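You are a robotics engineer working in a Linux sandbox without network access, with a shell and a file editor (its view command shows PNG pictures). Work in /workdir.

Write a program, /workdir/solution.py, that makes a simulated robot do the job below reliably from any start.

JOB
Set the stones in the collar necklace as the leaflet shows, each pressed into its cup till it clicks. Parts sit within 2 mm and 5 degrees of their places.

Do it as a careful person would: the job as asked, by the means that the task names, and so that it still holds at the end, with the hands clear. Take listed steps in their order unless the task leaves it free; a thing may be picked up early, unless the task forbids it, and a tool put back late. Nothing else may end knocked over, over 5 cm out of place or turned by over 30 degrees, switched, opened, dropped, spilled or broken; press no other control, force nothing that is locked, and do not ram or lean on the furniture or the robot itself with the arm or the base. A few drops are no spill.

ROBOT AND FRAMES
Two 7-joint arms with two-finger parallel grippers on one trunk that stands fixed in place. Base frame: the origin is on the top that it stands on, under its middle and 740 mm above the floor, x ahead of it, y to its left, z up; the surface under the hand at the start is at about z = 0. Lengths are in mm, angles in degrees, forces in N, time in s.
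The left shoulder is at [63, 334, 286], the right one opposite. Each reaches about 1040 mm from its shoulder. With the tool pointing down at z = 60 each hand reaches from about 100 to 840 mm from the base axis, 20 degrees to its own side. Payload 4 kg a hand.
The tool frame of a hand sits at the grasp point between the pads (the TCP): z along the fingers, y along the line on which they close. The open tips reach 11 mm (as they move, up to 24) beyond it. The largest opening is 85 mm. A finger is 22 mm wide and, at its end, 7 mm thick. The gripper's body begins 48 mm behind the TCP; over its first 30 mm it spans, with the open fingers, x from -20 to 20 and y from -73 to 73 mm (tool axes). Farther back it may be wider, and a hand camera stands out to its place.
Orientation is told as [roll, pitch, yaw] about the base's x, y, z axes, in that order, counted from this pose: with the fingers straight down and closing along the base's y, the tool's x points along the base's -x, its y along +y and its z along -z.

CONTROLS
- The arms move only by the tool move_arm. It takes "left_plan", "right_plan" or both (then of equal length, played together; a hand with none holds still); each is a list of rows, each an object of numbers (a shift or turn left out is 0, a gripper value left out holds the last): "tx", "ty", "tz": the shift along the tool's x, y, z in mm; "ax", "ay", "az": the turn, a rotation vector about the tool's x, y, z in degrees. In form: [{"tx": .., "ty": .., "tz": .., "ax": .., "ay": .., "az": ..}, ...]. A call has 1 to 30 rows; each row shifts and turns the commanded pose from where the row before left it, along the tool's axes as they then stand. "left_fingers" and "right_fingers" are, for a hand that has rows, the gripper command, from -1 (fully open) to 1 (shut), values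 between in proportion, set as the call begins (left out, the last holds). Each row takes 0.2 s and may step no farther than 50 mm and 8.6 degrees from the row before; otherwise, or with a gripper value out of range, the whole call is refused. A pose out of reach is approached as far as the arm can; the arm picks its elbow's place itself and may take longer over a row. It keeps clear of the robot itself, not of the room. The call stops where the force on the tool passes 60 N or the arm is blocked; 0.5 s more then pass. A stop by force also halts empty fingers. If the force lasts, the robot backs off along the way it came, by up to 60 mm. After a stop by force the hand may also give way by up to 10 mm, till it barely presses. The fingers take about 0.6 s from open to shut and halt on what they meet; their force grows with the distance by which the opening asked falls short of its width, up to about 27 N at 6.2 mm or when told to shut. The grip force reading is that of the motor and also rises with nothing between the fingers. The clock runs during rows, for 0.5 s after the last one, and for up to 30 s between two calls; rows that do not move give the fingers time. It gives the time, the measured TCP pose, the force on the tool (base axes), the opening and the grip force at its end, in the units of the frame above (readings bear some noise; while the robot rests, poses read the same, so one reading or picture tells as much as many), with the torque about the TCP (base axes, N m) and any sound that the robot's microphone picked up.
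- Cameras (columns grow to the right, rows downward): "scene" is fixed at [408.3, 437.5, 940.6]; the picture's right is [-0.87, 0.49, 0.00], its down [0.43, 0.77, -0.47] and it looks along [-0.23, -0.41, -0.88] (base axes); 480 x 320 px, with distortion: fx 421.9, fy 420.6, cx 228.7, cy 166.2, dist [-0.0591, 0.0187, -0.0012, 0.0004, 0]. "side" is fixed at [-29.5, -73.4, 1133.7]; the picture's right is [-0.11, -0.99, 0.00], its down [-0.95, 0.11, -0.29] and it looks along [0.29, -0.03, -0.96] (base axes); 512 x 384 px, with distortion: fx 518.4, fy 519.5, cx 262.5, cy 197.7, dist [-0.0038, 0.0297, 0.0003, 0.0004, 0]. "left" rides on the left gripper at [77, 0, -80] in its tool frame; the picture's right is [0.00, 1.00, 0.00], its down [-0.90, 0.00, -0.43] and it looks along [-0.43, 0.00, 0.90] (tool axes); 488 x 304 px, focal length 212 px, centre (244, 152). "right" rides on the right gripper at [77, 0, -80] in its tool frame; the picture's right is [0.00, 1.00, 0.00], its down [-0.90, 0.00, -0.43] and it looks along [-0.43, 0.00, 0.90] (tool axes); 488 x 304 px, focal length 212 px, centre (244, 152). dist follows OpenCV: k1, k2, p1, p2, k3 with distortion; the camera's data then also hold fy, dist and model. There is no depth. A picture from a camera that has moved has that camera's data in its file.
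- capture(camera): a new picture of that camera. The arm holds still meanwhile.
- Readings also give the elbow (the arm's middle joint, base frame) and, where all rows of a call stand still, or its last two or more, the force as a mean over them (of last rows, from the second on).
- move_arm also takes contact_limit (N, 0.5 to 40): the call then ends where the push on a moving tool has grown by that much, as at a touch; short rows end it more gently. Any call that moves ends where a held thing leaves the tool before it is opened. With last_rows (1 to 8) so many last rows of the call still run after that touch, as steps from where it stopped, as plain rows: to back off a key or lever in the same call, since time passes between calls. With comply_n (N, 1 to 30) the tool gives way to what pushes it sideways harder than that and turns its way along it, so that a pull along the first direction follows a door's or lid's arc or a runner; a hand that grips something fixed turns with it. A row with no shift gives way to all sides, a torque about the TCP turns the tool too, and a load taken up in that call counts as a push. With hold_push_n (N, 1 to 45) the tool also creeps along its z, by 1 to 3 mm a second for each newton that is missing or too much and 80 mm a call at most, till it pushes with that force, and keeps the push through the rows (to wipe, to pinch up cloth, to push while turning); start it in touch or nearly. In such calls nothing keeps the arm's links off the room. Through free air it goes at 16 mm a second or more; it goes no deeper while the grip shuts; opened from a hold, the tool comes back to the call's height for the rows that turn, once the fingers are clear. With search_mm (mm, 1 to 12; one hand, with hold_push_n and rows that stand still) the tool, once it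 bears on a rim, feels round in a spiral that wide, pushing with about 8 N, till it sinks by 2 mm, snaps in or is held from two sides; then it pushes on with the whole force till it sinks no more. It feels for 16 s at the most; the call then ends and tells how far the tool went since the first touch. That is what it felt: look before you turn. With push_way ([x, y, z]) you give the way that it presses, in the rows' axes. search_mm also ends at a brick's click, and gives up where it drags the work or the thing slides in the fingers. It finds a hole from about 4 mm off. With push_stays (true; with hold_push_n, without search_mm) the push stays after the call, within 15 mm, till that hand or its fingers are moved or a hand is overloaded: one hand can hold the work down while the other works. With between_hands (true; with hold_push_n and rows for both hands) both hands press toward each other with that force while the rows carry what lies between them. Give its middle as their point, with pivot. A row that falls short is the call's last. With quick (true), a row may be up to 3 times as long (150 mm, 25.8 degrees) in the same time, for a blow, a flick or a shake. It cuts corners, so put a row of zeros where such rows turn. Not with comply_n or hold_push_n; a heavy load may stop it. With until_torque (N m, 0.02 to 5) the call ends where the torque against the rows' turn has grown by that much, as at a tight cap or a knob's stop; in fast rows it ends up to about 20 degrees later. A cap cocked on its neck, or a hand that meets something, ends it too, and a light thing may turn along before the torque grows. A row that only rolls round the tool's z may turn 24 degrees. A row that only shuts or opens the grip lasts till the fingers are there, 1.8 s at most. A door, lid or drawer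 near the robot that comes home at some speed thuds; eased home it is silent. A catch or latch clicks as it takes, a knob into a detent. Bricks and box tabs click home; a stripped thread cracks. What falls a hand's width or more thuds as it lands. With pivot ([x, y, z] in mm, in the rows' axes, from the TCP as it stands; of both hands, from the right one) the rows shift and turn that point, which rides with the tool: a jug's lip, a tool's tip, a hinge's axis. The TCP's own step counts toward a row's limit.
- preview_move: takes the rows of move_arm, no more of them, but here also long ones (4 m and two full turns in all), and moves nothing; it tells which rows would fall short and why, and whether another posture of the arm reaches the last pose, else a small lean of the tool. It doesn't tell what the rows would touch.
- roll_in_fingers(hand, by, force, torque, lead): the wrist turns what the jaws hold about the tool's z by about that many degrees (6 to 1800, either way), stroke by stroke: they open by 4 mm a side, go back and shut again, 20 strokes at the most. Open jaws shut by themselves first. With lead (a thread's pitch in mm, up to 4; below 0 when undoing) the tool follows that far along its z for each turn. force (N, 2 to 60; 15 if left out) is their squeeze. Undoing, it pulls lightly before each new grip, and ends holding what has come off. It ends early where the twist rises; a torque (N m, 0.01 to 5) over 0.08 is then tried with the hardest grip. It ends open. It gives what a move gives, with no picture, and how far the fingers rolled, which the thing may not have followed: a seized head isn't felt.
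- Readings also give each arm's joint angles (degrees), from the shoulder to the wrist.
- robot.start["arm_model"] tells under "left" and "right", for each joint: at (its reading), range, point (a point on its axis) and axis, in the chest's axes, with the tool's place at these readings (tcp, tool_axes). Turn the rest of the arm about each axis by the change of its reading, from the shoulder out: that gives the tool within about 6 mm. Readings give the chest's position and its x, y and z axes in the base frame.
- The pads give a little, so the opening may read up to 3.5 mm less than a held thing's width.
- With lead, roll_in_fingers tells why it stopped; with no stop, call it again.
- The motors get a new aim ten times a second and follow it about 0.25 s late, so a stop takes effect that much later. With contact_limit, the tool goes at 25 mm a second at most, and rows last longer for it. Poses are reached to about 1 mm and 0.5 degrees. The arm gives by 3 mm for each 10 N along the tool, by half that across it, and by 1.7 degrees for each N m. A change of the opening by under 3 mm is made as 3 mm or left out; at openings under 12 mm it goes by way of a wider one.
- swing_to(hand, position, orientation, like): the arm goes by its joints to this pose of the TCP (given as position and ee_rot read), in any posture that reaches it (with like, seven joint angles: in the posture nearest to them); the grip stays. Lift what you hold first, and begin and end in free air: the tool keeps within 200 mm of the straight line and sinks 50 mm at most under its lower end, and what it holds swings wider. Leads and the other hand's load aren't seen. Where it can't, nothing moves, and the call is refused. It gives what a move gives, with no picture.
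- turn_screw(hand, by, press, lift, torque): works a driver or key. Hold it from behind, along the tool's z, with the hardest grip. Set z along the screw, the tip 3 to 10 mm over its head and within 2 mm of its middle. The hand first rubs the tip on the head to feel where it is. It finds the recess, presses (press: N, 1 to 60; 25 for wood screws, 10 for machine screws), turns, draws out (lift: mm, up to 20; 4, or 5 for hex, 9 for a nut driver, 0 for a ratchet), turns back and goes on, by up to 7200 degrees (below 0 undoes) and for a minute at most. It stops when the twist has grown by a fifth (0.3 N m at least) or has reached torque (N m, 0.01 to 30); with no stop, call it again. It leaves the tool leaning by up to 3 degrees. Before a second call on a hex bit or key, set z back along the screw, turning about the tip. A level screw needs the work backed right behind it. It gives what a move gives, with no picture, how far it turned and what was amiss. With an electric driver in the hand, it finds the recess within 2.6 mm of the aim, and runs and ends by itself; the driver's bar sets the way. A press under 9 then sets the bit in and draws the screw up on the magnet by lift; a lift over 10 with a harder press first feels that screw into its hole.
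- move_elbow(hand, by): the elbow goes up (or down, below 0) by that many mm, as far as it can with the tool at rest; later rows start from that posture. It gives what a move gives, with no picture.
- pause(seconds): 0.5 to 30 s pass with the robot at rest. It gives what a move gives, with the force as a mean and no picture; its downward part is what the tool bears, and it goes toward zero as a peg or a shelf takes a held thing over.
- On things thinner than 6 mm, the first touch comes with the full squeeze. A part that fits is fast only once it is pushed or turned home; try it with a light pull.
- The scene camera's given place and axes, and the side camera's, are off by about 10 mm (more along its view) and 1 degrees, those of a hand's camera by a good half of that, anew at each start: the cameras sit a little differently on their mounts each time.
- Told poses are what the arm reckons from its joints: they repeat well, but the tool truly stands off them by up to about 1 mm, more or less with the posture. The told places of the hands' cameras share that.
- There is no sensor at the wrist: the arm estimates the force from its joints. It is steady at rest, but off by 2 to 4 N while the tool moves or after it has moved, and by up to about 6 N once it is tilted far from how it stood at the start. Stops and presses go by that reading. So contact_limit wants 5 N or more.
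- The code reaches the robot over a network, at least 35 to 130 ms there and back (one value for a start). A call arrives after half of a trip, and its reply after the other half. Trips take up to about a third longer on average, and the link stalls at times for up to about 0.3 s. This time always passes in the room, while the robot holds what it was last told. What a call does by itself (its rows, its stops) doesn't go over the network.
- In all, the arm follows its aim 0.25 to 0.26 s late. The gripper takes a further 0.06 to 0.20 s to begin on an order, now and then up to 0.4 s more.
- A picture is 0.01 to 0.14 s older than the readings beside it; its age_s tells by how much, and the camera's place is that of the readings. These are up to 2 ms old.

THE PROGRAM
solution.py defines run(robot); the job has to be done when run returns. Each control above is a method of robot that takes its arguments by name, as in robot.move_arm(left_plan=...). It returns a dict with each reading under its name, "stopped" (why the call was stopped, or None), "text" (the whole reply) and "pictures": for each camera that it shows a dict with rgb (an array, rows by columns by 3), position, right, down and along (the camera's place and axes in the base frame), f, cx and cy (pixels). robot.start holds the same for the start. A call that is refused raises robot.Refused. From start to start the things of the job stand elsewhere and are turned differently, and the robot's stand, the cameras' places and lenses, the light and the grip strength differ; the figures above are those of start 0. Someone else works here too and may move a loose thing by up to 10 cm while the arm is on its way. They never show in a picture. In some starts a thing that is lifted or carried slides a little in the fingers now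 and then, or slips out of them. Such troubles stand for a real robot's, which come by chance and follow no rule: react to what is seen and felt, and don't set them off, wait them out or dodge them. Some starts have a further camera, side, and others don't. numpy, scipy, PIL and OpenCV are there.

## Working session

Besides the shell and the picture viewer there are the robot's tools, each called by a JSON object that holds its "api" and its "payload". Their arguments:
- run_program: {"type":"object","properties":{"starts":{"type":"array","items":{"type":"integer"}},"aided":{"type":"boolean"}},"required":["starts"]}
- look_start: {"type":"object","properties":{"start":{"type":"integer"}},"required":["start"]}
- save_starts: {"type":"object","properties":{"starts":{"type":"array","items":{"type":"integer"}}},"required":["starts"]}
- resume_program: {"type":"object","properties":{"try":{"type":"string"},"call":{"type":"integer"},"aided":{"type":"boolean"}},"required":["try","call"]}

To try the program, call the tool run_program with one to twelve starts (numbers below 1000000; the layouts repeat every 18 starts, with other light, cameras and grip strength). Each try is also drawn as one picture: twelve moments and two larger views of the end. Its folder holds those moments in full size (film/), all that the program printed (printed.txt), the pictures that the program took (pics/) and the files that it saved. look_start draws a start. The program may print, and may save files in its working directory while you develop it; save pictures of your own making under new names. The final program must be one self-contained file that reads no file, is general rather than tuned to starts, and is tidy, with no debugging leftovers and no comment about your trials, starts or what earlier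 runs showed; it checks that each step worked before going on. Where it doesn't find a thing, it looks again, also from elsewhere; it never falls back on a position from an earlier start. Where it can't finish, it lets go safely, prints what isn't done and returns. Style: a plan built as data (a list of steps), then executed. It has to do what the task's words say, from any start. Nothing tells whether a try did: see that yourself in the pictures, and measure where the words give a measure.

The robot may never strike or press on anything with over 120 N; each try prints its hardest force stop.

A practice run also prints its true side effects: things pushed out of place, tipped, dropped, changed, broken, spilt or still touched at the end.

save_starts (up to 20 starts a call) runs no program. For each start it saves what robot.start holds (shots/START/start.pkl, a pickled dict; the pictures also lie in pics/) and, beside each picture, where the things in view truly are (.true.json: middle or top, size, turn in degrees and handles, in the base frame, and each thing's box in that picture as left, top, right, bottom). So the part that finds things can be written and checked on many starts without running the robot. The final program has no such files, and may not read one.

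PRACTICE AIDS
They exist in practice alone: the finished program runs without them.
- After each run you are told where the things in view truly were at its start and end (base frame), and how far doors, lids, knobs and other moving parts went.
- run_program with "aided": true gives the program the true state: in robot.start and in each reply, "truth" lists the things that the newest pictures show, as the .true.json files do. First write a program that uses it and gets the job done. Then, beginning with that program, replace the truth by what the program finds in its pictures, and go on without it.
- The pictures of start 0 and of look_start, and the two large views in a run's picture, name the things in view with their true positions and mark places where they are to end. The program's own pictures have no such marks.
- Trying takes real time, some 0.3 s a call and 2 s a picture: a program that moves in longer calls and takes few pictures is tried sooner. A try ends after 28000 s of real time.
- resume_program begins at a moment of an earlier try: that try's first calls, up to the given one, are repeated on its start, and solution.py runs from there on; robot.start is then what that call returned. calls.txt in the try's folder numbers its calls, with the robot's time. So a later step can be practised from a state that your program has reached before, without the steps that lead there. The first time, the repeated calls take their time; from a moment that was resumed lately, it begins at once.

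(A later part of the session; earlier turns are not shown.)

```bash
cd /workdir; cat dev/parts/a_head.py dev/parts/b_hand.py
```

```text
"""Set the stones in the collar necklace, in the order of the leaflet.

Each hand calibrates its camera on the necklace.  The stones are then found, turned gem up where
they lie otherwise, carried to their cups, seated, and pressed with the shut fingertips till they
snap in.  Lengths are in mm, angles in degrees, forces in N.
"""
import functools
import itertools
from dataclasses import dataclass, field, replace

import cv2
import numpy as np
from scipy.ndimage import find_objects, median_filter
from scipy.optimize import least_squares
from scipy.spatial import ConvexHull
from scipy.spatial.transform import Rotation

# ------------------------------------------------------------------------------------------------
# The plan and the parts
# ------------------------------------------------------------------------------------------------

# The leaflet's steps: (step, kind of stone, its cup's place along and across the necklace's axis,
# from the middle of the neck ring).
PLAN = [
    (2, "pearl", 69.3, 29.2), (2, "pearl", 69.3, -29.2),
    (2, "pearl", 28.8, 71.2), (2, "pearl", 28.8, -71.2),
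    (3, "round", 75.0, 0.0), (3, "round", 53.1, 54.1), (3, "round", 53.1, -54.1),
    (4, "oval", 102.0, 20.4), (4, "oval", 102.0, -20.4),
    (4, "oval", 58.4, 87.6), (4, "oval", 58.4, -87.6),
    (5, "square", 86.8, 58.2), (5, "square", 86.8, -58.2),
    (6, "teardrop", 167.0, 0.0), (6, "hexagon", 131.0, 0.0),
]

TABLE_Z, MAT_Z, PAD_Z, RIM_Z = 0.0, 10.0, 22.0, 27.0
SEATED_Z, HOME_Z = 25.3, 24.0         # a stone's underside, loose in its cup and snapped in
MAT_BOX = (-79.5, 197.3, -348.3, 348.3)   # extents along and across the necklace's axis
PAD_BOX = (-73.0, 190.3, -109.5, 109.5)
RIM_WIDTH = 1.95                      # from a stone's outline to the outside of its cup
NECK_RING = (-2.5, 60.5)              # its middle along the axis, and its radius
STONE_HEIGHT, BAND_TOP, CHAMFER = 12.0, 6.6, 0.7

# The parts of the robot that stand on the table, as (x, y, radius, top).
COLUMNS = np.array([(0, 0, 48, 1000), (48, 0, 28, 125), (60, 330, 52, 1000), (60, -330, 52, 1000)], float)


def polygon(half_length, half_width, corners):
    angles = np.arange(corners) * 2 * np.pi / corners
    return np.column_stack([half_length * np.cos(angles), half_width * np.sin(angles)])


# The outlines of the stones as they sit in the necklace, counterclockwise.
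OUTLINES = {
    "pearl": polygon(7, 7, 12),
    "round": polygon(9, 9, 12),
    "oval": polygon(11, 7.5, 12),
    "square": np.array([(9.2, 1.4), (1.4, 9.2), (-1.4, 9.2), (-9.2, 1.4),
                        (-9.2, -1.4), (-1.4, -9.2), (1.4, -9.2), (9.2, -1.4)]),
    "hexagon": polygon(10.5, 10.5, 6),
    "teardrop": np.array([(14, 0), (12.66, 5), (9, 8.66), (4, 10), (-1, 8.66), (-8.8, 4.2),
                          (-13.3, 0), (-8.8, -4.2), (-1, -8.66), (4, -10), (9, -8.66), (12.66, -5)]),
}
RADII = {kind: np.linalg.norm(outline, axis=1).max() for kind, outline in OUTLINES.items()}
SYMMETRY = {"pearl": 30, "round": 30, "oval": 180, "square": 90, "hexagon": 60, "teardrop": 360}


class Trouble(Exception):
    """A step did not work; the caller looks again and tries anew."""


# ------------------------------------------------------------------------------------------------
# Geometry
# ------------------------------------------------------------------------------------------------

UP = np.array([0.0, 0.0, 1.0])
FINGERS_DOWN = np.diag([-1.0, 1.0, -1.0])


def unit(vector):
    return vector / np.linalg.norm(vector, axis=-1, keepdims=True)


def turn(rotation_vector):
    return Rotation.from_rotvec(np.array(rotation_vector, float), degrees=True).as_matrix()


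def turn_vector(matrix):
    return Rotation.from_matrix(matrix).as_rotvec(degrees=True)


def about_z(angle):
    cos, sin = np.cos(np.radians(angle)), np.sin(np.radians(angle))
    return np.array([[cos, -sin, 0], [sin, cos, 0], [0, 0, 1.0]])


def bearing(vector):
    return float(np.degrees(np.arctan2(vector[1], vector[0])))


def heading(angle):
    return about_z(angle)[:, 0]


def wrap(angle, period=360.0):
    return (angle + period / 2) % period - period / 2


def angle_between(a, b):
    return float(np.degrees(np.arctan2(np.linalg.norm(np.cross(a, b)), np.dot(a, b))))


@dataclass
class Pose:
    p: np.ndarray
    R: np.ndarray

    def __call__(self, points):
        return np.asarray(points, float) @ self.R.T + self.p

    def local(self, points):
        return (np.asarray(points, float) - self.p) @ self.R

    def __matmul__(self, other):
        return Pose(self(other.p), self.R @ other.R)

    def inverse(self):
        return Pose(-self.p @ self.R, self.R.T)

    def shifted(self, shift):
        return Pose(self.p + shift, self.R)

    def at_height(self, z):
        return Pose(np.array([self.p[0], self.p[1], z]), self.R)

    @property
    def tilt(self):
        return angle_between(self.R[:, 2], UP)


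def tool_pose(point, yaw, pitch=0.0):
    """The tool pointing down; a positive pitch lifts the camera's side, about the closing line."""
    return Pose(np.array(point, float), about_z(yaw) @ turn([0, pitch, 0]) @ FINGERS_DOWN)


def yaw_and_lean(rotation):
    """Split a tool orientation into a turn about the vertical and the lean that follows it."""
    whole = rotation @ FINGERS_DOWN
    yaw = float(np.degrees(np.arctan2(whole[1, 0] - whole[0, 1], whole[0, 0] + whole[1, 1])))
    return yaw, turn_vector(about_z(-yaw) @ whole)


def with_z(points, z):
    points = np.asarray(points, float)
    return np.concatenate([points, np.full(points.shape[:-1] + (1,), float(z))], axis=-1)


def edge_normals(outline):
    along = unit(np.roll(outline, -1, axis=0) - outline)
    return np.column_stack([along[:, 1], -along[:, 0]])


def grown(outline, by):
    after = edge_normals(outline)
    before = np.roll(after, 1, axis=0)
    return outline + by * (before + after) / (1 + (before * after).sum(axis=1, keepdims=True))


def along_outline(outline, count):
    """Evenly spaced points of an outline, with their outward normals."""
    edges = np.roll(outline, -1, axis=0) - outline
    lengths = np.linalg.norm(edges, axis=1)
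    starts = np.concatenate([[0], np.cumsum(lengths)])
    way = (np.arange(count) + 0.5) * starts[-1] / count
    edge = np.searchsorted(starts, way) - 1
    points = outline[edge] + edges[edge] * ((way - starts[edge]) / lengths[edge])[:, None]
    return points, edge_normals(outline)[edge]


def box_corners(xs, ys, zs):
    return np.array(list(itertools.product(xs, ys, zs)), float)


# ------------------------------------------------------------------------------------------------
# Hands and their cameras
# ------------------------------------------------------------------------------------------------

FULL_OPENING, PAD_HALF_WIDTH, PAD_THICKNESS = 85.0, 11.0, 7.0
CAMERA_IN_TOOL = np.array([77.0, 0.0, -80.0])
UPPER_ARM, FOREARM, WRIST_TO_TCP = 421.0, 314.5, 310.0
PARK_RADIUS, PARK_Z = 295.0, 300.0
PRESS_FORCES = (18, 26, 32, 38, 44, 49)
SIDEWAYS_GIVE = 0.4     # how far the arm yields to a sideways push, in mm per N


def tip_reach(opening):
    """How far the fingertips stand beyond the TCP; the fingers swing on links of 57 mm."""
    return 24.4 - 57 + float(np.sqrt(57 ** 2 - (opening / 2 - 5.5) ** 2))


def finger_solids(opening):
    """The corners of the convex pieces of both fingers, in the tool frame."""
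    tip, inner = tip_reach(opening), opening / 2
    pieces = [
        box_corners((-11, 11), (inner, inner + PAD_THICKNESS), (tip - 38, tip)),
        box_corners((-8, 8), (inner + 6, inner + 15), (tip - 45, tip - 6)),
        np.vstack([box_corners((-15, 15), (inner + 1, inner + 24), (tip - 38, tip - 48)),
                   box_corners((-21, 21), (4, 50 + 0.32 * opening), (-52,))]),
    ]
    palm = box_corners((-32, 32), (-42, 42), (-52, -70))
    return [piece * [1, side, 1] for piece in pieces for side in (1, -1)] + [palm]


def sample(image, pixels):
    """Bilinear values of an image at (column, row) places."""
    flat = np.ascontiguousarray(pixels.reshape(-1, pixels.shape[-2], 2), np.float32)
    values = cv2.remap(image, flat, None, cv2.INTER_LINEAR, borderMode=cv2.BORDER_CONSTANT)
    return values.reshape(pixels.shape[:-1] + image.shape[2:])


def fill_hull(image, pixels, value):
    hull = cv2.convexHull(np.round(np.clip(pixels, -4000, 4000) * 16).astype(np.int32))
    cv2.fillConvexPoly(image, hull, value, shift=4)


class View:
    """A picture of a hand's camera, with the tool's pose and opening at that time."""

    def __init__(self, hand, picture):
        self.hand, self.rgb = hand, picture["rgb"]
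        self.focal = picture["f"]
        self.middle = np.array([picture["cx"], picture["cy"]]) - 0.5
        axes = np.column_stack([picture["right"], picture["down"], picture["along"]])
        self.told = Pose(np.array(picture["position"], float), turn(turn_vector(axes)))
        self.told_tool, self.opening = hand.told, hand.opening
        self.refresh()

    def refresh(self):
        """Apply the hand's present calibration, and mark what the fingers leave in sight."""
        self.camera = self.camera_with(self.hand.mount).shifted(-self.hand.bias)
        self.tool = self.told_tool.shifted(-self.hand.bias)
        hidden = np.zeros(self.rgb.shape[:2], np.uint8)
        for solid in finger_solids(self.opening):
            fill_hull(hidden, self.pixels(self.tool(solid)), 1)
        self.free = 1.0 - cv2.dilate(hidden, np.ones((3, 3), np.uint8)).astype(np.float32)
        self.beside_stones = self.beside_necklace = self.free

    def camera_with(self, mount):
        return self.told @ Pose(mount[:3], turn(mount[3:]))

    def pixels(self, points, camera=None):
        local = (camera or self.camera).local(points)
        return local[..., :2] / np.maximum(local[..., 2:], 1.0) * self.focal + self.middle

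    def rays(self, pixels):
        return with_z((np.asarray(pixels, float) - self.middle) / self.focal, 1) @ self.camera.R.T

    def on_level(self, pixels, z):
        rays = self.rays(pixels)
        return self.camera.p + rays * (z - self.camera.p[2]) / np.minimum(rays[..., 2:], -1e-3)

    def covers(self, point, radius=8.0):
        """Whether the picture shows a place and its surroundings well."""
        around = np.vstack([point + with_z(polygon(radius, radius, 8), 0), point])
        to_camera = self.camera.p - point
        return bool(np.linalg.norm(to_camera) < 380 and angle_between(to_camera, UP) < 52
                    and sample(self.free, self.pixels(around)).min() > 0.5)


class Hand:
    """One arm with its gripper and camera.  Poses are in the frame in which the board was measured."""

    def __init__(self, robot, side):
        self.robot, self.side = robot, side
        self.outward = 1 if side == "left" else -1
        model = robot.start["arm_model"][side]
        chest = np.array(robot.start["chest position"], float)
        self.shoulder = chest + [model["point"][0][0], model["point"][0][1], model["point"][1][2]]
        self.roll_sign = np.sign(model["axis"][6][2])
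        self.mount = np.zeros(6)    # the camera's shift and turn from where it is told to be
        self.bias = np.zeros(3)     # told position less true position
        self.white = np.ones(3)     # the colour that this camera gives to the grey mat
        self.parked = False
        self.sounds = []
        self.read(robot.start)
        self.aim = self.told        # the commanded pose, a mean over so many readings
        self.readings = 2

    def read(self, reply):
        angles = reply[self.side + "_ee_rot"]
        self.told = Pose(np.array(reply[self.side + "_position"], float),
                         Rotation.from_euler("xyz", angles, degrees=True).as_matrix() @ FINGERS_DOWN)
        self.force = np.array(reply[self.side + "_wrist_force"], float)
        self.opening = reply[self.side + "_finger_gap"]
        self.joints = reply[self.side + "_joint angles"]
        if reply.get("heard"):
            self.sounds.append(str(reply["heard"]))

    def has_heard(self, word):
        return any(word in sound for sound in self.sounds)

    @property
    def pose(self):
        return self.told.shifted(-self.bias)

    @property
    def goal(self):
        """The commanded pose, from which the next rows start."""
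        return self.aim.shifted(-self.bias)

    def look(self):
        return View(self, self.robot.capture(camera=self.side)["pictures"][self.side])

    def rows(self, poses, step=45.0, angle=8.0):
        """The rows that lead through these poses, each with the commanded pose at its end."""
        rows, at = [], self.aim
        for pose in poses:
            shift = pose.p + self.bias - at.p
            spin = turn_vector(at.R.T @ pose.R)
            if np.linalg.norm(spin) < 0.02:
                spin = np.zeros(3)
            count = int(np.ceil(max(np.linalg.norm(shift) / step, np.linalg.norm(spin) / angle, 1)))
            for _ in range(count):
                values = np.concatenate([shift @ at.R, spin]) / count
                at = Pose(at.p + shift / count, at.R @ turn(spin / count))
                rows.append((dict(zip(("tx", "ty", "tz", "ax", "ay", "az"), values.tolist())), at))
        return rows

    def command(self, control, **arguments):
        """Call a control that moves the arm; tell whether it ended at an expected touch."""
        try:
            reply = getattr(self.robot, control)(**arguments)
        except self.robot.Refused as refusal:
            raise Trouble(str(refusal)) from refusal
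        self.read(reply)
        short = [text for key, text in reply.items() if "out of reach" in key]
        touched = "as much as was asked" in (reply["stopped"] or "")
        if short or (reply["stopped"] and not touched):
            self.aim, self.readings = self.told, 1
            raise Trouble(reply["stopped"] or f"the {self.side} arm fell short at {short[0]}")
        return touched

    def move(self, *poses, step=45.0, opening=None, contact=None, pushing=False):
        """Go through the poses.  With a contact limit, tell whether the tool touched something."""
        rows = self.rows(poses, step)
        options = {} if contact is None else {"contact_limit": contact}
        if opening is not None:
            options[self.side + "_fingers"] = float(1 - 2 * min(opening / FULL_OPENING, 1))
        for first in range(0, len(rows), 30):
            part, before = rows[first:first + 30], self.aim
            touched = self.command("move_arm", **{self.side + "_plan": [row for row, _ in part]}, **options)
            self.aim = part[-1][1]
            if touched:
                way = unit(self.aim.p - before.p)
                self.aim, self.readings = self.aim.shifted(way * ((self.told.p - self.aim.p) @ way)), 2
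                return True
        LOG.append((NCALL[0], self.side, (self.told.p - self.aim.p).round(2), np.round(turn_vector(self.told.R @ self.aim.R.T), 2), len(rows), self.readings))  # DBG
        if contact is None and not pushing and len(rows) > 1:
            self.readings = min(self.readings + 1, 6)
            self.aim = self.aim.shifted((self.told.p - self.aim.p) / self.readings)
        return False

    def grip(self, opening):
        self.move(self.goal, opening=opening)

    def probe(self, pose):
        """Come down on a pose from above with about 8 N; how far over it the tool comes to rest."""
        self.move(self.goal.at_height(pose.p[2] + 5), *(pose.shifted(z * UP) for z in (5, 3, 1, -1, -4)),
                  pushing=True)
        return self.pose.p[2] - pose.p[2]

    def press(self, pose, unloaded):
        """Push harder step by step till something snaps, aiming aside so that the push stays plumb."""
        for force in PRESS_FORCES:
            if self.has_heard("snap"):
                return
            felt, lead = self.force - unloaded, self.goal.p - pose.p
            lead = (lead + SIDEWAYS_GIVE * felt * [1, 1, 0]) * np.clip(force / max(felt[2], 1.0), 0.8, 2.5)
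            self.move(pose.shifted(np.clip(lead, [-10, -10, -36], [10, 10, 0])), pushing=True)
            say('   press', lead, self.pose.p - pose.p, self.force - unloaded, self.sounds)  # DBG

    def polar(self, pose):
        """Radius and bearing from the shoulder, height, yaw against that bearing, and lean."""
        offset = pose.p - self.shoulder
        yaw, lean = yaw_and_lean(pose.R)
        return np.array([np.hypot(*offset[:2]), bearing(offset), pose.p[2],
                         (yaw - bearing(offset)) % 360, *lean])

    def from_polar(self, values):
        radius, direction, z, twist = values[:4]
        point = with_z((self.shoulder + radius * heading(direction))[:2], z)
        return Pose(point, about_z(direction + twist) @ turn(values[4:]) @ FINGERS_DOWN)

    def route(self, *poses, start=None):
        """A way round the shoulder through the poses that keeps the last joint off its ends."""
        at = self.polar(start or self.goal)
        by_joint = 180 + self.roll_sign * self.joints[6]
        if np.allclose(at, self.polar(self.goal)) and np.linalg.norm(at[4:]) < 15:
            at[3] = by_joint + wrap(at[3] - by_joint)
        way = []
        for pose in poses:
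            to = self.polar(pose)
            change = to - at
            arc = np.radians(abs(change[1])) * max(at[0], to[0])
            angle = np.hypot(change[1] + change[3], np.linalg.norm(change[4:]))
            count = int(np.ceil(max(np.hypot(arc, np.hypot(change[0], change[2])) / 42, angle / 7.5, 1)))
            way += [self.from_polar(at + change * i / count) for i in range(1, count + 1)]
            at = to
        return way

    def can_follow(self, way):
        """Ask the robot whether the arm gets along this way."""
        keep = np.unique(np.linspace(0, len(way) - 1, min(len(way), 30)).round().astype(int))
        rows = self.rows([way[i] for i in keep], step=1000.0, angle=180.0)
        reply = self.robot.preview_move(**{self.side + "_plan": [row for row, _ in rows]})
        say('   preview', [text for key, text in reply.items() if "fall short" in key]) if any("fall short" in key for key in reply) else 0  # DBG
        return not any("fall short" in key for key in reply)

    def strain(self, pose):
        """How awkward a pose is with the elbow up: 0 is easy, from 1 on it is out of reach."""
        to_wrist = pose.p - WRIST_TO_TCP * pose.R[:, 2] - self.shoulder
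        span = np.linalg.norm(to_wrist)
        if not 250 < span < 725:
            return 2.0
        pitch_axis = unit(np.cross(UP, to_wrist))
        drop = np.arccos((span ** 2 + FOREARM ** 2 - UPPER_ARM ** 2) / (2 * span * FOREARM))
        forearm = turn(pitch_axis * np.degrees(drop)) @ to_wrist / span
        bend_axis = unit(np.cross(forearm, pose.R[:, 2]))
        bend = angle_between(forearm, pose.R[:, 2])
        swivel = angle_between(bend_axis, pitch_axis)
        roll = angle_between(bend_axis, -pose.R[:, 1])
        return max(0.0, (290 - span) / 40, (span - 680) / 45, (25 - bend) / 18, (bend - 95) / 17,
                   (swivel - 80) / 40, (roll - 120) / 35)

    def beside_shoulder(self, direction):
        twist = 90 if self.polar(self.goal)[3] < 180 else 270
        return self.from_polar(np.array([PARK_RADIUS, self.outward * direction, PARK_Z, twist, 0, 0, 0]))

    def swing(self, pose):
        """Go to a pose by the joints, ending with the elbow up and the wrist unflipped."""
        _, direction, _, twist = self.polar(pose)[:4]
        like = [-direction, 25, 0, 100, 0, 55, self.roll_sign * (twist - 180)]
        angles = Rotation.from_matrix(pose.R @ FINGERS_DOWN).as_euler("xyz", degrees=True)
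        self.command("swing_to", hand=self.side, position=(pose.p + self.bias).tolist(),
                     orientation=angles.tolist(), like=[float(angle) for angle in like])
        self.aim, self.readings = self.told, 1

    def park(self):
        """Fold the arm away to the rear, where the other arm has room beside its base."""
        if not self.parked:
            self.move(*self.route(self.beside_shoulder(0), self.beside_shoulder(140)), opening=0)
            self.parked = True

    def unpark(self):
        if self.parked:
            self.parked = False
            self.move(*self.route(self.beside_shoulder(0)))
```

```bash
cd /workdir; cat dev/parts/c_necklace.py dev/parts/d_stones.py
```

```text
# ------------------------------------------------------------------------------------------------
# Seeing the necklace
# ------------------------------------------------------------------------------------------------

CUP_OUTLINES = {kind: grown(outline, RIM_WIDTH) for kind, outline in OUTLINES.items()}


@dataclass(eq=False)
class Cup:
    step: int
    kind: str
    place: np.ndarray       # in the necklace's frame, at the height of the rim
    filled: bool = False


def necklace_pose(x, y, yaw):
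    """The necklace's frame: on the table under the middle of the neck ring, x toward the pendant."""
    return Pose(np.array([x, y, 0.0]), about_z(yaw))


def outside_box(points, box):
    """How far points lie outside a rectangle; below 0 inside it."""
    return np.maximum(np.maximum(box[0] - points[..., 0], points[..., 0] - box[1]),
                      np.maximum(box[2] - points[..., 1], points[..., 1] - box[3]))


def level_grid(xs, ys, z):
    return with_z(np.stack(np.meshgrid(xs, ys, indexing="ij"), axis=-1), z)


def wire_points(cups):
    """Points along the neck ring and along the links that join it and the cups."""
    ring = polygon(NECK_RING[1], NECK_RING[1], 72) + (NECK_RING[0], 0)
    places = [cup.place[:2] for cup in cups]
    links = [(a, b) for a, b in itertools.combinations(places, 2) if np.linalg.norm(a - b) < 43]
    links += [(place, 0.75 * place) for place in places if np.linalg.norm(place) < 80]
    return np.vstack([ring] + [np.linspace(a, b, 8) for a, b in links])


class Board:
    """Mat and pad, and on them the necklace, which slides a little between its pins."""

    def __init__(self, necklace, cups):
        self.frame = self.necklace = necklace
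        self.cups, self.wires = cups, wire_points(cups)

    def in_reach(self, point):
        """Whether a loose stone can lie there: on the table before the leaflet, off the robot's feet."""
        return (-40 < point[0] < self.frame.p[0] - MAT_BOX[0] + 5 and -560 < point[1] < 400
                and all(np.linalg.norm(point[:2] - COLUMNS[:, :2], axis=1) > COLUMNS[:, 2]))

    def floor_under(self, points):
        local = self.frame.local(points)
        return np.select([outside_box(local, PAD_BOX) < 0, outside_box(local, MAT_BOX) < 0],
                         [PAD_Z, MAT_Z], TABLE_Z)

    def height_under(self, points):
        """The height of what a stone would lie on, the necklace's cups included."""
        heights, local = self.floor_under(points), self.necklace.local(points)[..., None, :2]
        for cup in self.cups:
            outline = OUTLINES[cup.kind]
            beyond = ((local - outline - cup.place[:2]) * edge_normals(outline)).sum(axis=-1).max(axis=-1)
            heights = np.select([beyond < 0.6, beyond < RIM_WIDTH], [SEATED_Z, RIM_Z], heights)
        return heights

    def mat_colour(self, views):
        grid = self.frame(level_grid(np.arange(-60, 180, 6), np.r_[-330:-130:6, 130:330:6], MAT_Z))
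        seen = [(view, view.pixels(grid)) for view in views]
        colour = np.median(np.vstack([sample(view.rgb, pixels)[sample(view.free, pixels) > 0.99]
                                      for view, pixels in seen]), axis=0)
        return colour / colour[1]

    def mask(self, view):
        """Mark in a view what lies beside the set stones, and what beside the whole necklace."""
        def cover(image, outline, top):
            prism = np.vstack([with_z(outline, PAD_Z), with_z(outline, top)])
            fill_hull(image, view.pixels(self.necklace(prism)), 0)

        view.beside_stones = view.free.copy()
        for cup in self.cups:
            if cup.filled:
                cover(view.beside_stones, grown(OUTLINES[cup.kind], 1.5) + cup.place[:2], HOME_Z + STONE_HEIGHT)
        view.beside_necklace = view.beside_stones.copy()
        for cup in self.cups:
            cover(view.beside_necklace, grown(CUP_OUTLINES[cup.kind], 1.0) + cup.place[:2], RIM_Z)
        for point in self.wires:
            cover(view.beside_necklace, point + polygon(3.3, 3.3, 6), RIM_Z - 1)

    def follow(self, view):
        """Bring the necklace's pose up to date by the empty cups in a picture; where each was seen."""
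        cups = [cup for cup in self.cups if not cup.filled and view.covers(self.necklace(cup.place), 1)]
        if not cups:
            return {}
        necklace = slide_onto_rims(view, self.necklace, cups)
        seen = {cup: view.on_level(pixel, RIM_Z) for cup, pixel in sight_cups(view, necklace, cups)}
        if seen:
            places, found = np.array([cup.place for cup in seen]), self.necklace.local(list(seen.values()))
            arms = places - places.mean(axis=0)
            spin = about_z(np.degrees(np.cross(arms, found - places)[:, 2].sum() / ((arms ** 2).sum() + 60 ** 2)))
            self.necklace = self.necklace @ Pose(found.mean(axis=0) - spin @ places.mean(axis=0), spin)
        return seen


def brightness(view):
    return cv2.GaussianBlur(view.rgb.astype(np.float32) @ np.float32([0.7, 0.3, 0]), (0, 0), 0.5)


def match_necklace(view, cups, around, reach, yaws, scales=(1.0,)):
    """Slide the pattern of the cups over the rectified picture; the best score, pose and scale."""
    cell, corner = 2.0, np.array([10.0, -100.0])
    pattern = np.zeros((86 * 4, 101 * 4), np.uint8)
    for cup in cups:
        fill_hull(pattern, ((CUP_OUTLINES[cup.kind] + cup.place[:2] - corner) / cell * 4 + 1.5)[:, ::-1], 255)
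    pattern = cv2.resize(pattern, (101, 86), interpolation=cv2.INTER_AREA).astype(np.float32)
    pattern = cv2.GaussianBlur(pattern, (0, 0), 0.8)
    image = np.sqrt(brightness(view))
    image = np.where(view.free > 0.5, image, np.percentile(image, 10)).astype(np.float32)
    centre = corner + np.array(pattern.shape) * cell / 2
    xs, ys = (np.arange(-reach, size * cell + reach, cell) for size in pattern.shape)
    best = (-1.0, None, 1.0)
    for yaw, scale in itertools.product(yaws, scales):
        frame = Pose(with_z(around[:2], 0), about_z(yaw))
        grid = level_grid((xs + corner[0] - centre[0]) * scale, (ys + corner[1] - centre[1]) * scale, RIM_Z)
        flat = cv2.GaussianBlur(sample(image, view.pixels(frame(grid))), (0, 0), 0.6)
        _, score, _, (column, row) = cv2.minMaxLoc(cv2.matchTemplate(flat, pattern, cv2.TM_CCOEFF_NORMED))
        if score > best[0]:
            origin = frame(with_z((np.array([xs[row], ys[column]]) - centre) * scale, 0))
            best = (score, necklace_pose(origin[0], origin[1], yaw), scale)
    return best


def slide_onto_rims(view, necklace, cups):
    """The necklace's pose, shifted so that the outlines of these cups are bright inside and dark outside."""
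    image, score = np.log(brightness(view) + 10), 0.0
    shifts = level_grid(np.arange(-7, 8), np.arange(-7, 8), 0).reshape(-1, 1, 3)
    for cup in cups:
        points, normals = along_outline(CUP_OUTLINES[cup.kind], 36)
        inner, outer = (view.pixels(necklace(with_z(points + side * normals, 0) + cup.place + shifts))
                        for side in (-1.0, 1.2))
        fall = np.clip(sample(image, inner) - sample(image, outer), -0.6, 0.6)
        score += (fall * sample(view.free, inner) * sample(view.free, outer)).sum(axis=1)
    return necklace.shifted(necklace.R @ shifts[score.argmax(), 0])


def measure_cup(view, image, necklace, kind, place, reach):
    """Fit a cup's bright rim near its expected place; the cup's middle, or None."""
    points, normals = along_outline(CUP_OUTLINES[kind], 48)
    design = np.column_stack([normals, np.ones(len(normals))])
    fit = np.zeros(3)       # shift along and across, and swelling by glare
    for span in (reach, 1.3, 1.0):
        offsets = np.arange(-span - 0.4, span + 0.41, 0.1)
        line = (points + place[:2] + fit[:2])[:, None] + normals[:, None] * (offsets + fit[2])[:, None]
        pixels = view.pixels(necklace(with_z(line, RIM_Z)))
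        profile = sample(image, pixels)
        fall = profile[:, :-8] - profile[:, 8:]
        peak = fall.argmax(axis=1)
        seen = (sample(view.free, pixels).min(axis=1) > 0.5) & (fall.max(axis=1) > 4)
        seen &= (peak > 0) & (peak < fall.shape[1] - 1)
        if seen.mean() < 0.6:
            return None
        found, weights = offsets[4:-4][peak], seen.astype(float)
        for _ in range(8):
            change = np.linalg.lstsq(design * weights[:, None], found * weights, rcond=None)[0]
            misses = found - design @ change
            weights = seen / np.sqrt(1 + (misses / 0.25) ** 2)
        fit += change
    if (seen & (abs(misses) < 0.5)).mean() < 0.62 or abs(fit[2]) > 0.8:
        return None
    return necklace(place + [fit[0], fit[1], 0])


def sight_cups(view, necklace, cups, scale=1.0, reach=2.0):
    """The empty cups that a picture shows, as pairs of cup and pixel."""
    image, sightings = brightness(view), []
    for cup in cups:
        middle = measure_cup(view, image, necklace, cup.kind, cup.place * [scale, scale, 1], reach)
        if middle is not None:
            sightings.append((cup, view.pixels(middle)))
    return sightings


def adjust(sighted, necklace):
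    """The camera's mount and the necklace's pose that best explain the cups in several pictures."""
    def misses(values):
        pose, parts = necklace_pose(*values[6:9]), [values[:6] / [6, 6, 10, 1, 1, 1]]
        for (view, sightings), error in zip(sighted, values[9:].reshape(-1, 6)):
            camera = view.camera_with(values[:6]).shifted(-view.hand.bias) @ Pose(error[:3], turn(error[3:]))
            pixels = view.pixels(pose([cup.place for cup, _ in sightings]), camera)
            parts += [(pixels - [pixel for _, pixel in sightings]).ravel() / 0.15,
                      error / [0.25, 0.25, 0.25, 0.04, 0.04, 0.04]]
        return np.concatenate(parts)

    start = np.concatenate([sighted[0][0].hand.mount, necklace.p[:2], [bearing(necklace.R[:, 0])],
                            np.zeros(6 * len(sighted))])
    result = least_squares(misses, start, loss="soft_l1", f_scale=2.0, max_nfev=40)
    return result.x[:6], necklace_pose(*result.x[6:9]), float(np.median(abs(result.fun)))


# ------------------------------------------------------------------------------------------------
# Seeing the stones
# ------------------------------------------------------------------------------------------------

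# Rings of a stone's crown as (scale of the outline, height above the underside).
CUT_CROWN = [(0.94, 7.9), (0.81, 10.0), (0.5, STONE_HEIGHT)]
DOMED_CROWN = [(0.94, 8.0), (0.93, 9.6), (0.82, 11.0), (0.58, 11.8), (0.3, STONE_HEIGHT)]
MIDDLE = np.array([0.0, 0.0, 5.2])      # a stone's centre of mass

# Weights of red, green and blue that make a gem stand out from mat, wood and gold, and its hue.
GEM_COLOURS = {
    "teardrop": ((0.9, -1.32, 0.42), 9), "round": ((0.9, -1.32, 0.42), 28),
    "square": ((0.9, -1.32, 0.42), 58), "hexagon": ((-0.7, 0.4, 0.3), 125),
    "oval": ((-0.9, 1.32, -0.42), 183),
}
DIRECTIONS = polygon(1, 1, 36)


class Shape:
    """A kind of stone as a convex body: origin in its underside, z toward the gem."""

    def __init__(self, kind):
        outline = OUTLINES[kind]
        crown = DOMED_CROWN if kind == "pearl" else CUT_CROWN
        rings = [with_z(grown(outline, -CHAMFER), 0), with_z(outline, CHAMFER), with_z(outline, BAND_TOP)]
        rings += [with_z(outline * scale, z) for scale, z in crown]
        self.corners = np.vstack(rings)
        self.radius = np.linalg.norm(self.corners - MIDDLE, axis=1).max()
        index = np.arange(len(self.corners)).reshape(len(rings), -1)
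        after = np.roll(index, -1, axis=1)
        faces = [(index[0, ::-1], "gold"), (index[-1], "gem")]
        for ring in (0, 1, *range(3, len(rings) - 1)):
            quads = np.column_stack([index[ring], after[ring], after[ring + 1], index[ring + 1]])
            faces += [(quad, "gold" if ring < 2 else "gem") for quad in quads]
        loops = [self.corners[face] for face, _ in faces]
        areas = np.array([np.cross(loop, np.roll(loop, -1, axis=0)).sum(axis=0) / 2 for loop in loops])
        self.normals, self.areas = unit(areas), np.linalg.norm(areas, axis=1)
        self.gold = np.array([part == "gold" for _, part in faces])
        self.touches = np.zeros((len(faces), len(self.corners)), np.float32)
        self.rests = {}     # the orientations in which it can lie on a level surface
        for row, (face, _), loop, normal in zip(self.touches, faces, loops, self.normals):
            row[face] = 1
            inward = np.cross(normal, unit(np.roll(loop, -1, axis=0) - loop))
            if ((MIDDLE - loop) * inward).sum(axis=1).min() > -0.3:
                tilt = angle_between(normal, -UP)
                rest = turn([0, tilt, 0]) @ about_z(-bearing(normal))
                self.rests[round(tilt), round(bearing(normal)) % SYMMETRY[kind]] = rest


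SHAPES = {kind: Shape(kind) for kind in OUTLINES}


@dataclass(eq=False)
class Stone:
    kind: str               # None while only its gold has been seen
    middle: np.ndarray
    pose: Pose = None       # known once it has been measured from close by
    views: list = field(default_factory=list)
    misfit: float = 0.0
    failures: int = 0

    @property
    def on_pad(self):
        return self.middle[2] > PAD_Z


def balanced(view):
    return cv2.GaussianBlur((view.rgb / view.hand.white).astype(np.float32), (0, 0), 0.6)


def chroma(colours):
    logs = np.log(np.maximum(colours, 0) + 4)
    return logs[..., 0] - logs[..., 1], logs[..., 2] - logs[..., 1]


def gem_signal(colours, kind):
    if kind != "pearl":
        return colours @ np.float32(GEM_COLOURS[kind][0]) * ~is_gold(colours)
    red, blue = chroma(colours)
    pale = np.clip((blue + 0.22) / 0.09, 0, 1) * np.clip((0.25 - np.maximum(abs(red), blue)) / 0.1, 0, 1)
    return colours[..., 1] * pale


def is_gold(colours):
    red, blue = chroma(colours)
    return (blue < np.clip(-0.22 - 2.5 * red, -0.5, -0.22)) & (red > -0.1) & (red < -0.6 * blue)


def disc(size):
    return cv2.getStructuringElement(cv2.MORPH_ELLIPSE, (size, size))


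def blobs(mask):
    count, labels = cv2.connectedComponents(mask.astype(np.uint8), connectivity=4)
    for label, box in enumerate(find_objects(labels), 1):
        rows, columns = np.nonzero(labels[box] == label)
        yield rows + box[0].start, columns + box[1].start


def on_floor(view, board, pixel, height):
    """The middle of a stone of which this pixel shows a point at that height."""
    for level in (PAD_Z, MAT_Z, TABLE_Z):
        point = view.on_level(pixel, level + height)
        if board.floor_under(point + with_z(polygon(3, 3, 8), 0)).max() >= level:
            return with_z(point[:2], level + 6)


def mat_brightness(view, board, colours):
    """How bright the mat would look in each place of the picture, shadows included."""
    rows, columns = np.mgrid[0:colours.shape[0]:4, 0:colours.shape[1]:4]
    floor = board.floor_under(view.on_level(np.dstack([columns, rows]), MAT_Z))
    light = colours[::4, ::4, 1] / np.select([floor == PAD_Z, floor == MAT_Z], [0.51, 1.0], 1.68)
    free = view.free[::4, ::4] > 0.5
    light = median_filter(np.where(free, light, np.median(light[free])), 15)
    return cv2.resize(light, colours.shape[1::-1])


def spot_stones(view, board, pearls_on_necklace):
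    """All that looks like a loose stone in a picture.  Glare on an empty cup looks like a pearl."""
    colours = balanced(view)
    red, blue = chroma(colours)
    white = gem_signal(colours, "pearl") > 1.5 * mat_brightness(view, board, colours)
    coloured = (np.hypot(red, blue) > 0.3) & (blue > -0.17 - 0.05 * red) & (colours.max(axis=2) > 25)
    gold = cv2.morphologyEx(is_gold(colours) * view.beside_necklace, cv2.MORPH_OPEN, disc(4)) > 0.5
    masks = [("gem", coloured, 25), ("pearl", white, 35), (None, gold, 35)]
    stones, sights = [], []
    for look, mask, least in masks:
        for rows, columns in blobs(mask & (view.beside_stones > 0.5)):
            if len(rows) < 12:
                continue
            pixels = np.column_stack([columns, rows]).astype(float)
            middle = on_floor(view, board, pixels.mean(axis=0), 8)
            distance = np.linalg.norm(middle - view.camera.p)
            rays = unit(view.rays(pixels))
            area = ((rays @ view.camera.R[:, 2]) ** 3).sum() * (distance / view.focal) ** 2
            spread = abs(np.linalg.eigvalsh(np.cov(rays.T * distance))) ** 0.5
            glare = look == "pearl" and not pearls_on_necklace and view.beside_necklace[rows, columns].mean() < 0.5
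            if (not (least < area < 520 and spread[1] > 1.3 and spread[2] < 9 and view.covers(middle))
                    or glare or not board.in_reach(middle)
                    or any(np.linalg.norm(other - unit(rays.mean(axis=0))) * distance < 13 for other in sights)):
                continue
            kind = look
            if look == "gem":
                strong = np.argsort(np.hypot(red, blue)[rows, columns])[len(rows) // 2:]
                hue = bearing([np.median(part[rows, columns][strong]) for part in (red, blue)])
                kind = min(GEM_COLOURS, key=lambda name: abs(wrap(GEM_COLOURS[name][1] - hue)))
            stones.append(Stone(kind, middle))
            sights.append(unit(rays.mean(axis=0)))
    return stones


class Sighting:
    """The outlines of a stone's gem, of its gold and of the whole, across the line of sight.

    An outline is kept as its extent in each of the DIRECTIONS, in mm at the stone's distance.
    """
    CELL, HALF = 0.25, 24.0

    def __init__(self, view, middle, kind):
        sight = unit(middle - view.camera.p)
        right = unit(np.cross(view.camera.R[:, 1], sight))
        self.eye = Pose(view.camera.p, np.column_stack([right, np.cross(sight, right), sight]))
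        self.distance = np.linalg.norm(middle - view.camera.p)
        steps = np.arange(-self.HALF, self.HALF, self.CELL)
        grid = level_grid(steps, steps, self.distance)
        pixels = view.pixels(self.eye(grid))
        colours = sample(balanced(view), pixels)
        offset = np.linalg.norm(grid[..., :2], axis=-1)
        for_gem, for_gold = ((sample(mask, pixels) > 0.5) & (offset < 18)
                             for mask in (view.beside_stones, view.beside_necklace))
        signal = gem_signal(colours, kind) * for_gem
        strong = np.percentile(signal[offset < 8], 80)
        gem = np.zeros_like(for_gem)
        if strong > (60 if kind == "pearl" else 12):
            gem = self.nearest(signal > strong * {"pearl": 0.6, "hexagon": 0.2}.get(kind, 0.4), offset)
        gold = is_gold(colours) & for_gold
        whole = self.nearest(cv2.morphologyEx((gem | gold).astype(np.uint8), cv2.MORPH_CLOSE, disc(13)), offset)
        gem, gold = gem & whole, gold & whole & ~gem
        self.gold_share = gold.sum() / max(gold.sum() + gem.sum(), 1)
        parts = [("gem", gem, for_gem)] * int(self.gold_share < 0.75)
        parts += [("gold", gold, for_gold), ("whole", whole, for_gold)] * int(self.gold_share > 0.3)
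        self.on_necklace = (for_gem & ~for_gold)[offset < 9].mean() > 0.2
        self.outlines = {}
        for part, mask, shown in parts:
            if mask.sum() * self.CELL ** 2 > 20:
                extents = grid[mask][:, :2] @ DIRECTIONS.T
                weights = cv2.erode(shown.astype(np.uint8), disc(5))[mask][extents.argmax(axis=0)].astype(float)
                if kind == "pearl" and part == "gem":     # its lower side mirrors the floor's colour
                    weights *= np.where(DIRECTIONS @ (UP @ self.eye.R)[:2] < -0.22, 0.2, 1.0)
                self.outlines[part] = (extents.max(axis=0), weights)
        if self.outlines:
            self.middle = self.eye(grid[whole].mean(axis=0))
        self.debug = colours, gem, gold  # DBG

    @staticmethod
    def nearest(mask, offset):
        """The blob that has most of itself near the middle, without thin strands."""
        mask = cv2.morphologyEx(mask.astype(np.uint8), cv2.MORPH_OPEN, disc(7))
        count, labels = cv2.connectedComponents(mask)
        if count < 2:
            return mask > 0
        return labels == 1 + np.bincount(labels.ravel(), np.exp(-(offset.ravel() / 8) ** 2))[1:].argmax()

    def at_height(self, z):
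        sight = self.middle - self.eye.p
        return self.eye.p + sight * (z - self.eye.p[2]) / sight[2]

    def misses(self, shape, rotations, places, slack=0.0):
        """By how much the stone in each of these poses misses what was seen, a slack shift apart."""
        corners = self.eye.local(shape.corners @ rotations.transpose(0, 2, 1) + places[:, None])
        extents = (corners[..., :2] / corners[..., 2:] * self.distance) @ DIRECTIONS.T
        to_eye = np.einsum("hij,hi->hj", rotations, unit(self.eye.p - places - rotations @ MIDDLE))
        facing = np.maximum(to_eye @ shape.normals.T, 0)
        result = []
        for part, (seen, weights) in self.outlines.items():
            faces = {"whole": True, "gem": ~shape.gold, "gold": shape.gold}[part]
            shown = (facing * faces) @ shape.touches > 0
            result.append(seen - np.where(shown[..., None], extents, -10.0).max(axis=1))
        weights = np.concatenate([weights for _, weights in self.outlines.values()])
        result = np.hstack(result) * weights
        if slack:
            shifts = np.tile(DIRECTIONS, (len(self.outlines), 1)) * weights[:, None]
            result -= np.clip(result @ np.linalg.pinv(shifts).T, -slack, slack) @ shifts.T
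        result = result.reshape(len(places), len(self.outlines), -1)
        weights = weights.reshape(len(self.outlines), -1)
        swelling = np.clip(result.sum(axis=2) / (weights.sum(axis=1) + 2), -0.7, 0.7)     # by blur
        result = (result - swelling[..., None] * weights).reshape(len(places), -1)
        share = (facing * shape.gold) @ shape.areas / (facing @ shape.areas) - self.gold_share
        share -= np.clip(share, -0.1, 0.6 if self.on_necklace else 0.25)
        return np.hstack([result, np.tile(10 * share[:, None], 6)])


def misfit(misses):
    """A mean of the misses that a few bad places don't spoil."""
    return np.mean(np.sqrt(misses ** 2 + 0.01) - 0.1, axis=-1)


def refine(sightings, shape, pose_of, count):
    """Vary pose_of(values) from zeros till it matches the sightings; the pose and its misfit."""
    def misses(values):
        poses = [pose_of(row) for row in np.atleast_2d(values)]
        rotations, places = np.array([pose.R for pose in poses]), np.array([pose.p for pose in poses])
        return np.hstack([sighting.misses(shape, rotations, places, slack=1.5 * (sighting is not sightings[-1]))
                          for sighting in sightings])

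    values, nudges = np.zeros(count), np.vstack([np.zeros(count), np.eye(count), -np.eye(count)]) * 0.25
    for _ in range(12):
        tried = misses(values + nudges)
        slopes = (tried[1:count + 1] - tried[count + 1:]) / 0.5
        weighted = slopes / np.sqrt(1 + (tried[0] / 0.2) ** 2)
        step = np.linalg.solve(weighted @ slopes.T + 0.05 * np.eye(count), weighted @ tried[0])
        values -= np.clip(step, -2, 2)
        if abs(step).max() < 0.02:
            break
    return pose_of(values), float(misfit(misses(values))[0])


def standing_on(shape, rotation, middle, level):
    lowest = (shape.corners @ rotation[2]).min()
    return Pose(with_z((middle - rotation @ MIDDLE)[:2], level - lowest), rotation)


def fit_stone(sightings, kind, board, leaning=False):
    """The pose in which a stone of this kind best matches the sightings, and its misfit."""
    shape, latest = SHAPES[kind], sightings[-1]
    rests = list(shape.rests.values())
    if leaning:
        rests = [turn([0, tilt, 0]) @ about_z(spin) for tilt in (25, 50, 75, 110, 150)
                 for spin in range(0, SYMMETRY[kind], 30)]
    rotations = np.array([about_z(yaw) @ rest for rest in rests for yaw in range(0, 360, 15)])
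    places = latest.middle - rotations @ MIDDLE
    rough = sum(misfit(sighting.misses(shape, rotations, places, slack=np.inf)) for sighting in sightings)
    rough = rough.reshape(len(rests), -1)
    chosen = [rotations[rest * rough.shape[1] + rough[rest].argmin()] for rest in rough.min(axis=1).argsort()[:3]]
    near = latest.middle + level_grid(np.arange(-13, 14), np.arange(-13, 14), 0).reshape(-1, 3)
    results = []
    for rotation, level in itertools.product(chosen, set(board.height_under(near))):
        start = latest.at_height(level + 6)

        def pose_of(values):
            spin = turn(np.r_[values[3:], 0] * 5) @ about_z(values[2] * 5) if leaning else about_z(values[2] * 5)
            return standing_on(shape, spin @ rotation, start + [*values[:2], 0], level)

        pose, cost = refine(sightings, shape, pose_of, 5 if leaning else 3)
        corners = pose(shape.corners * [0.8, 0.8, 1])
        sunk = (board.height_under(corners) - corners[:, 2]).max() > (4 if level < SEATED_Z else 1)
        base = pose(MIDDLE) + with_z(polygon(2, 2, 4), 0) if level < RIM_Z else corners
        borne = board.height_under(base).max() >= level
        unusual = abs(wrap(pose.tilt, 90)) > 1 or level == RIM_Z
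        results.append((cost + 0.2 * (sunk or not borne) + 0.06 * unusual, pose))
    cost, pose = min(results, key=lambda result: result[0])
    return pose, cost


def measure_stone(views, middle, kinds, board):
    """Which of these kinds the stone near middle is, how it lies, and the misfit; or None."""
    results = []
    for kind in kinds:
        sightings = [Sighting(view, middle, kind) for view in views]
        if all(sighting.outlines for sighting in sightings):
            pose, cost = fit_stone(sightings, kind, board)
            around = board.floor_under(pose(MIDDLE) + with_z(polygon(16, 16, 8), 0))
            if cost > 0.3 and len(views) > 1 and (np.ptp(around) > 0 or around[0] == PAD_Z):
                leaning, leaning_cost = fit_stone(sightings, kind, board, leaning=True)
                if leaning_cost < 0.7 * cost:
                    pose, cost = leaning, leaning_cost
            results.append((kind, pose, cost))
    return min(results, key=lambda result: result[2], default=None)
```

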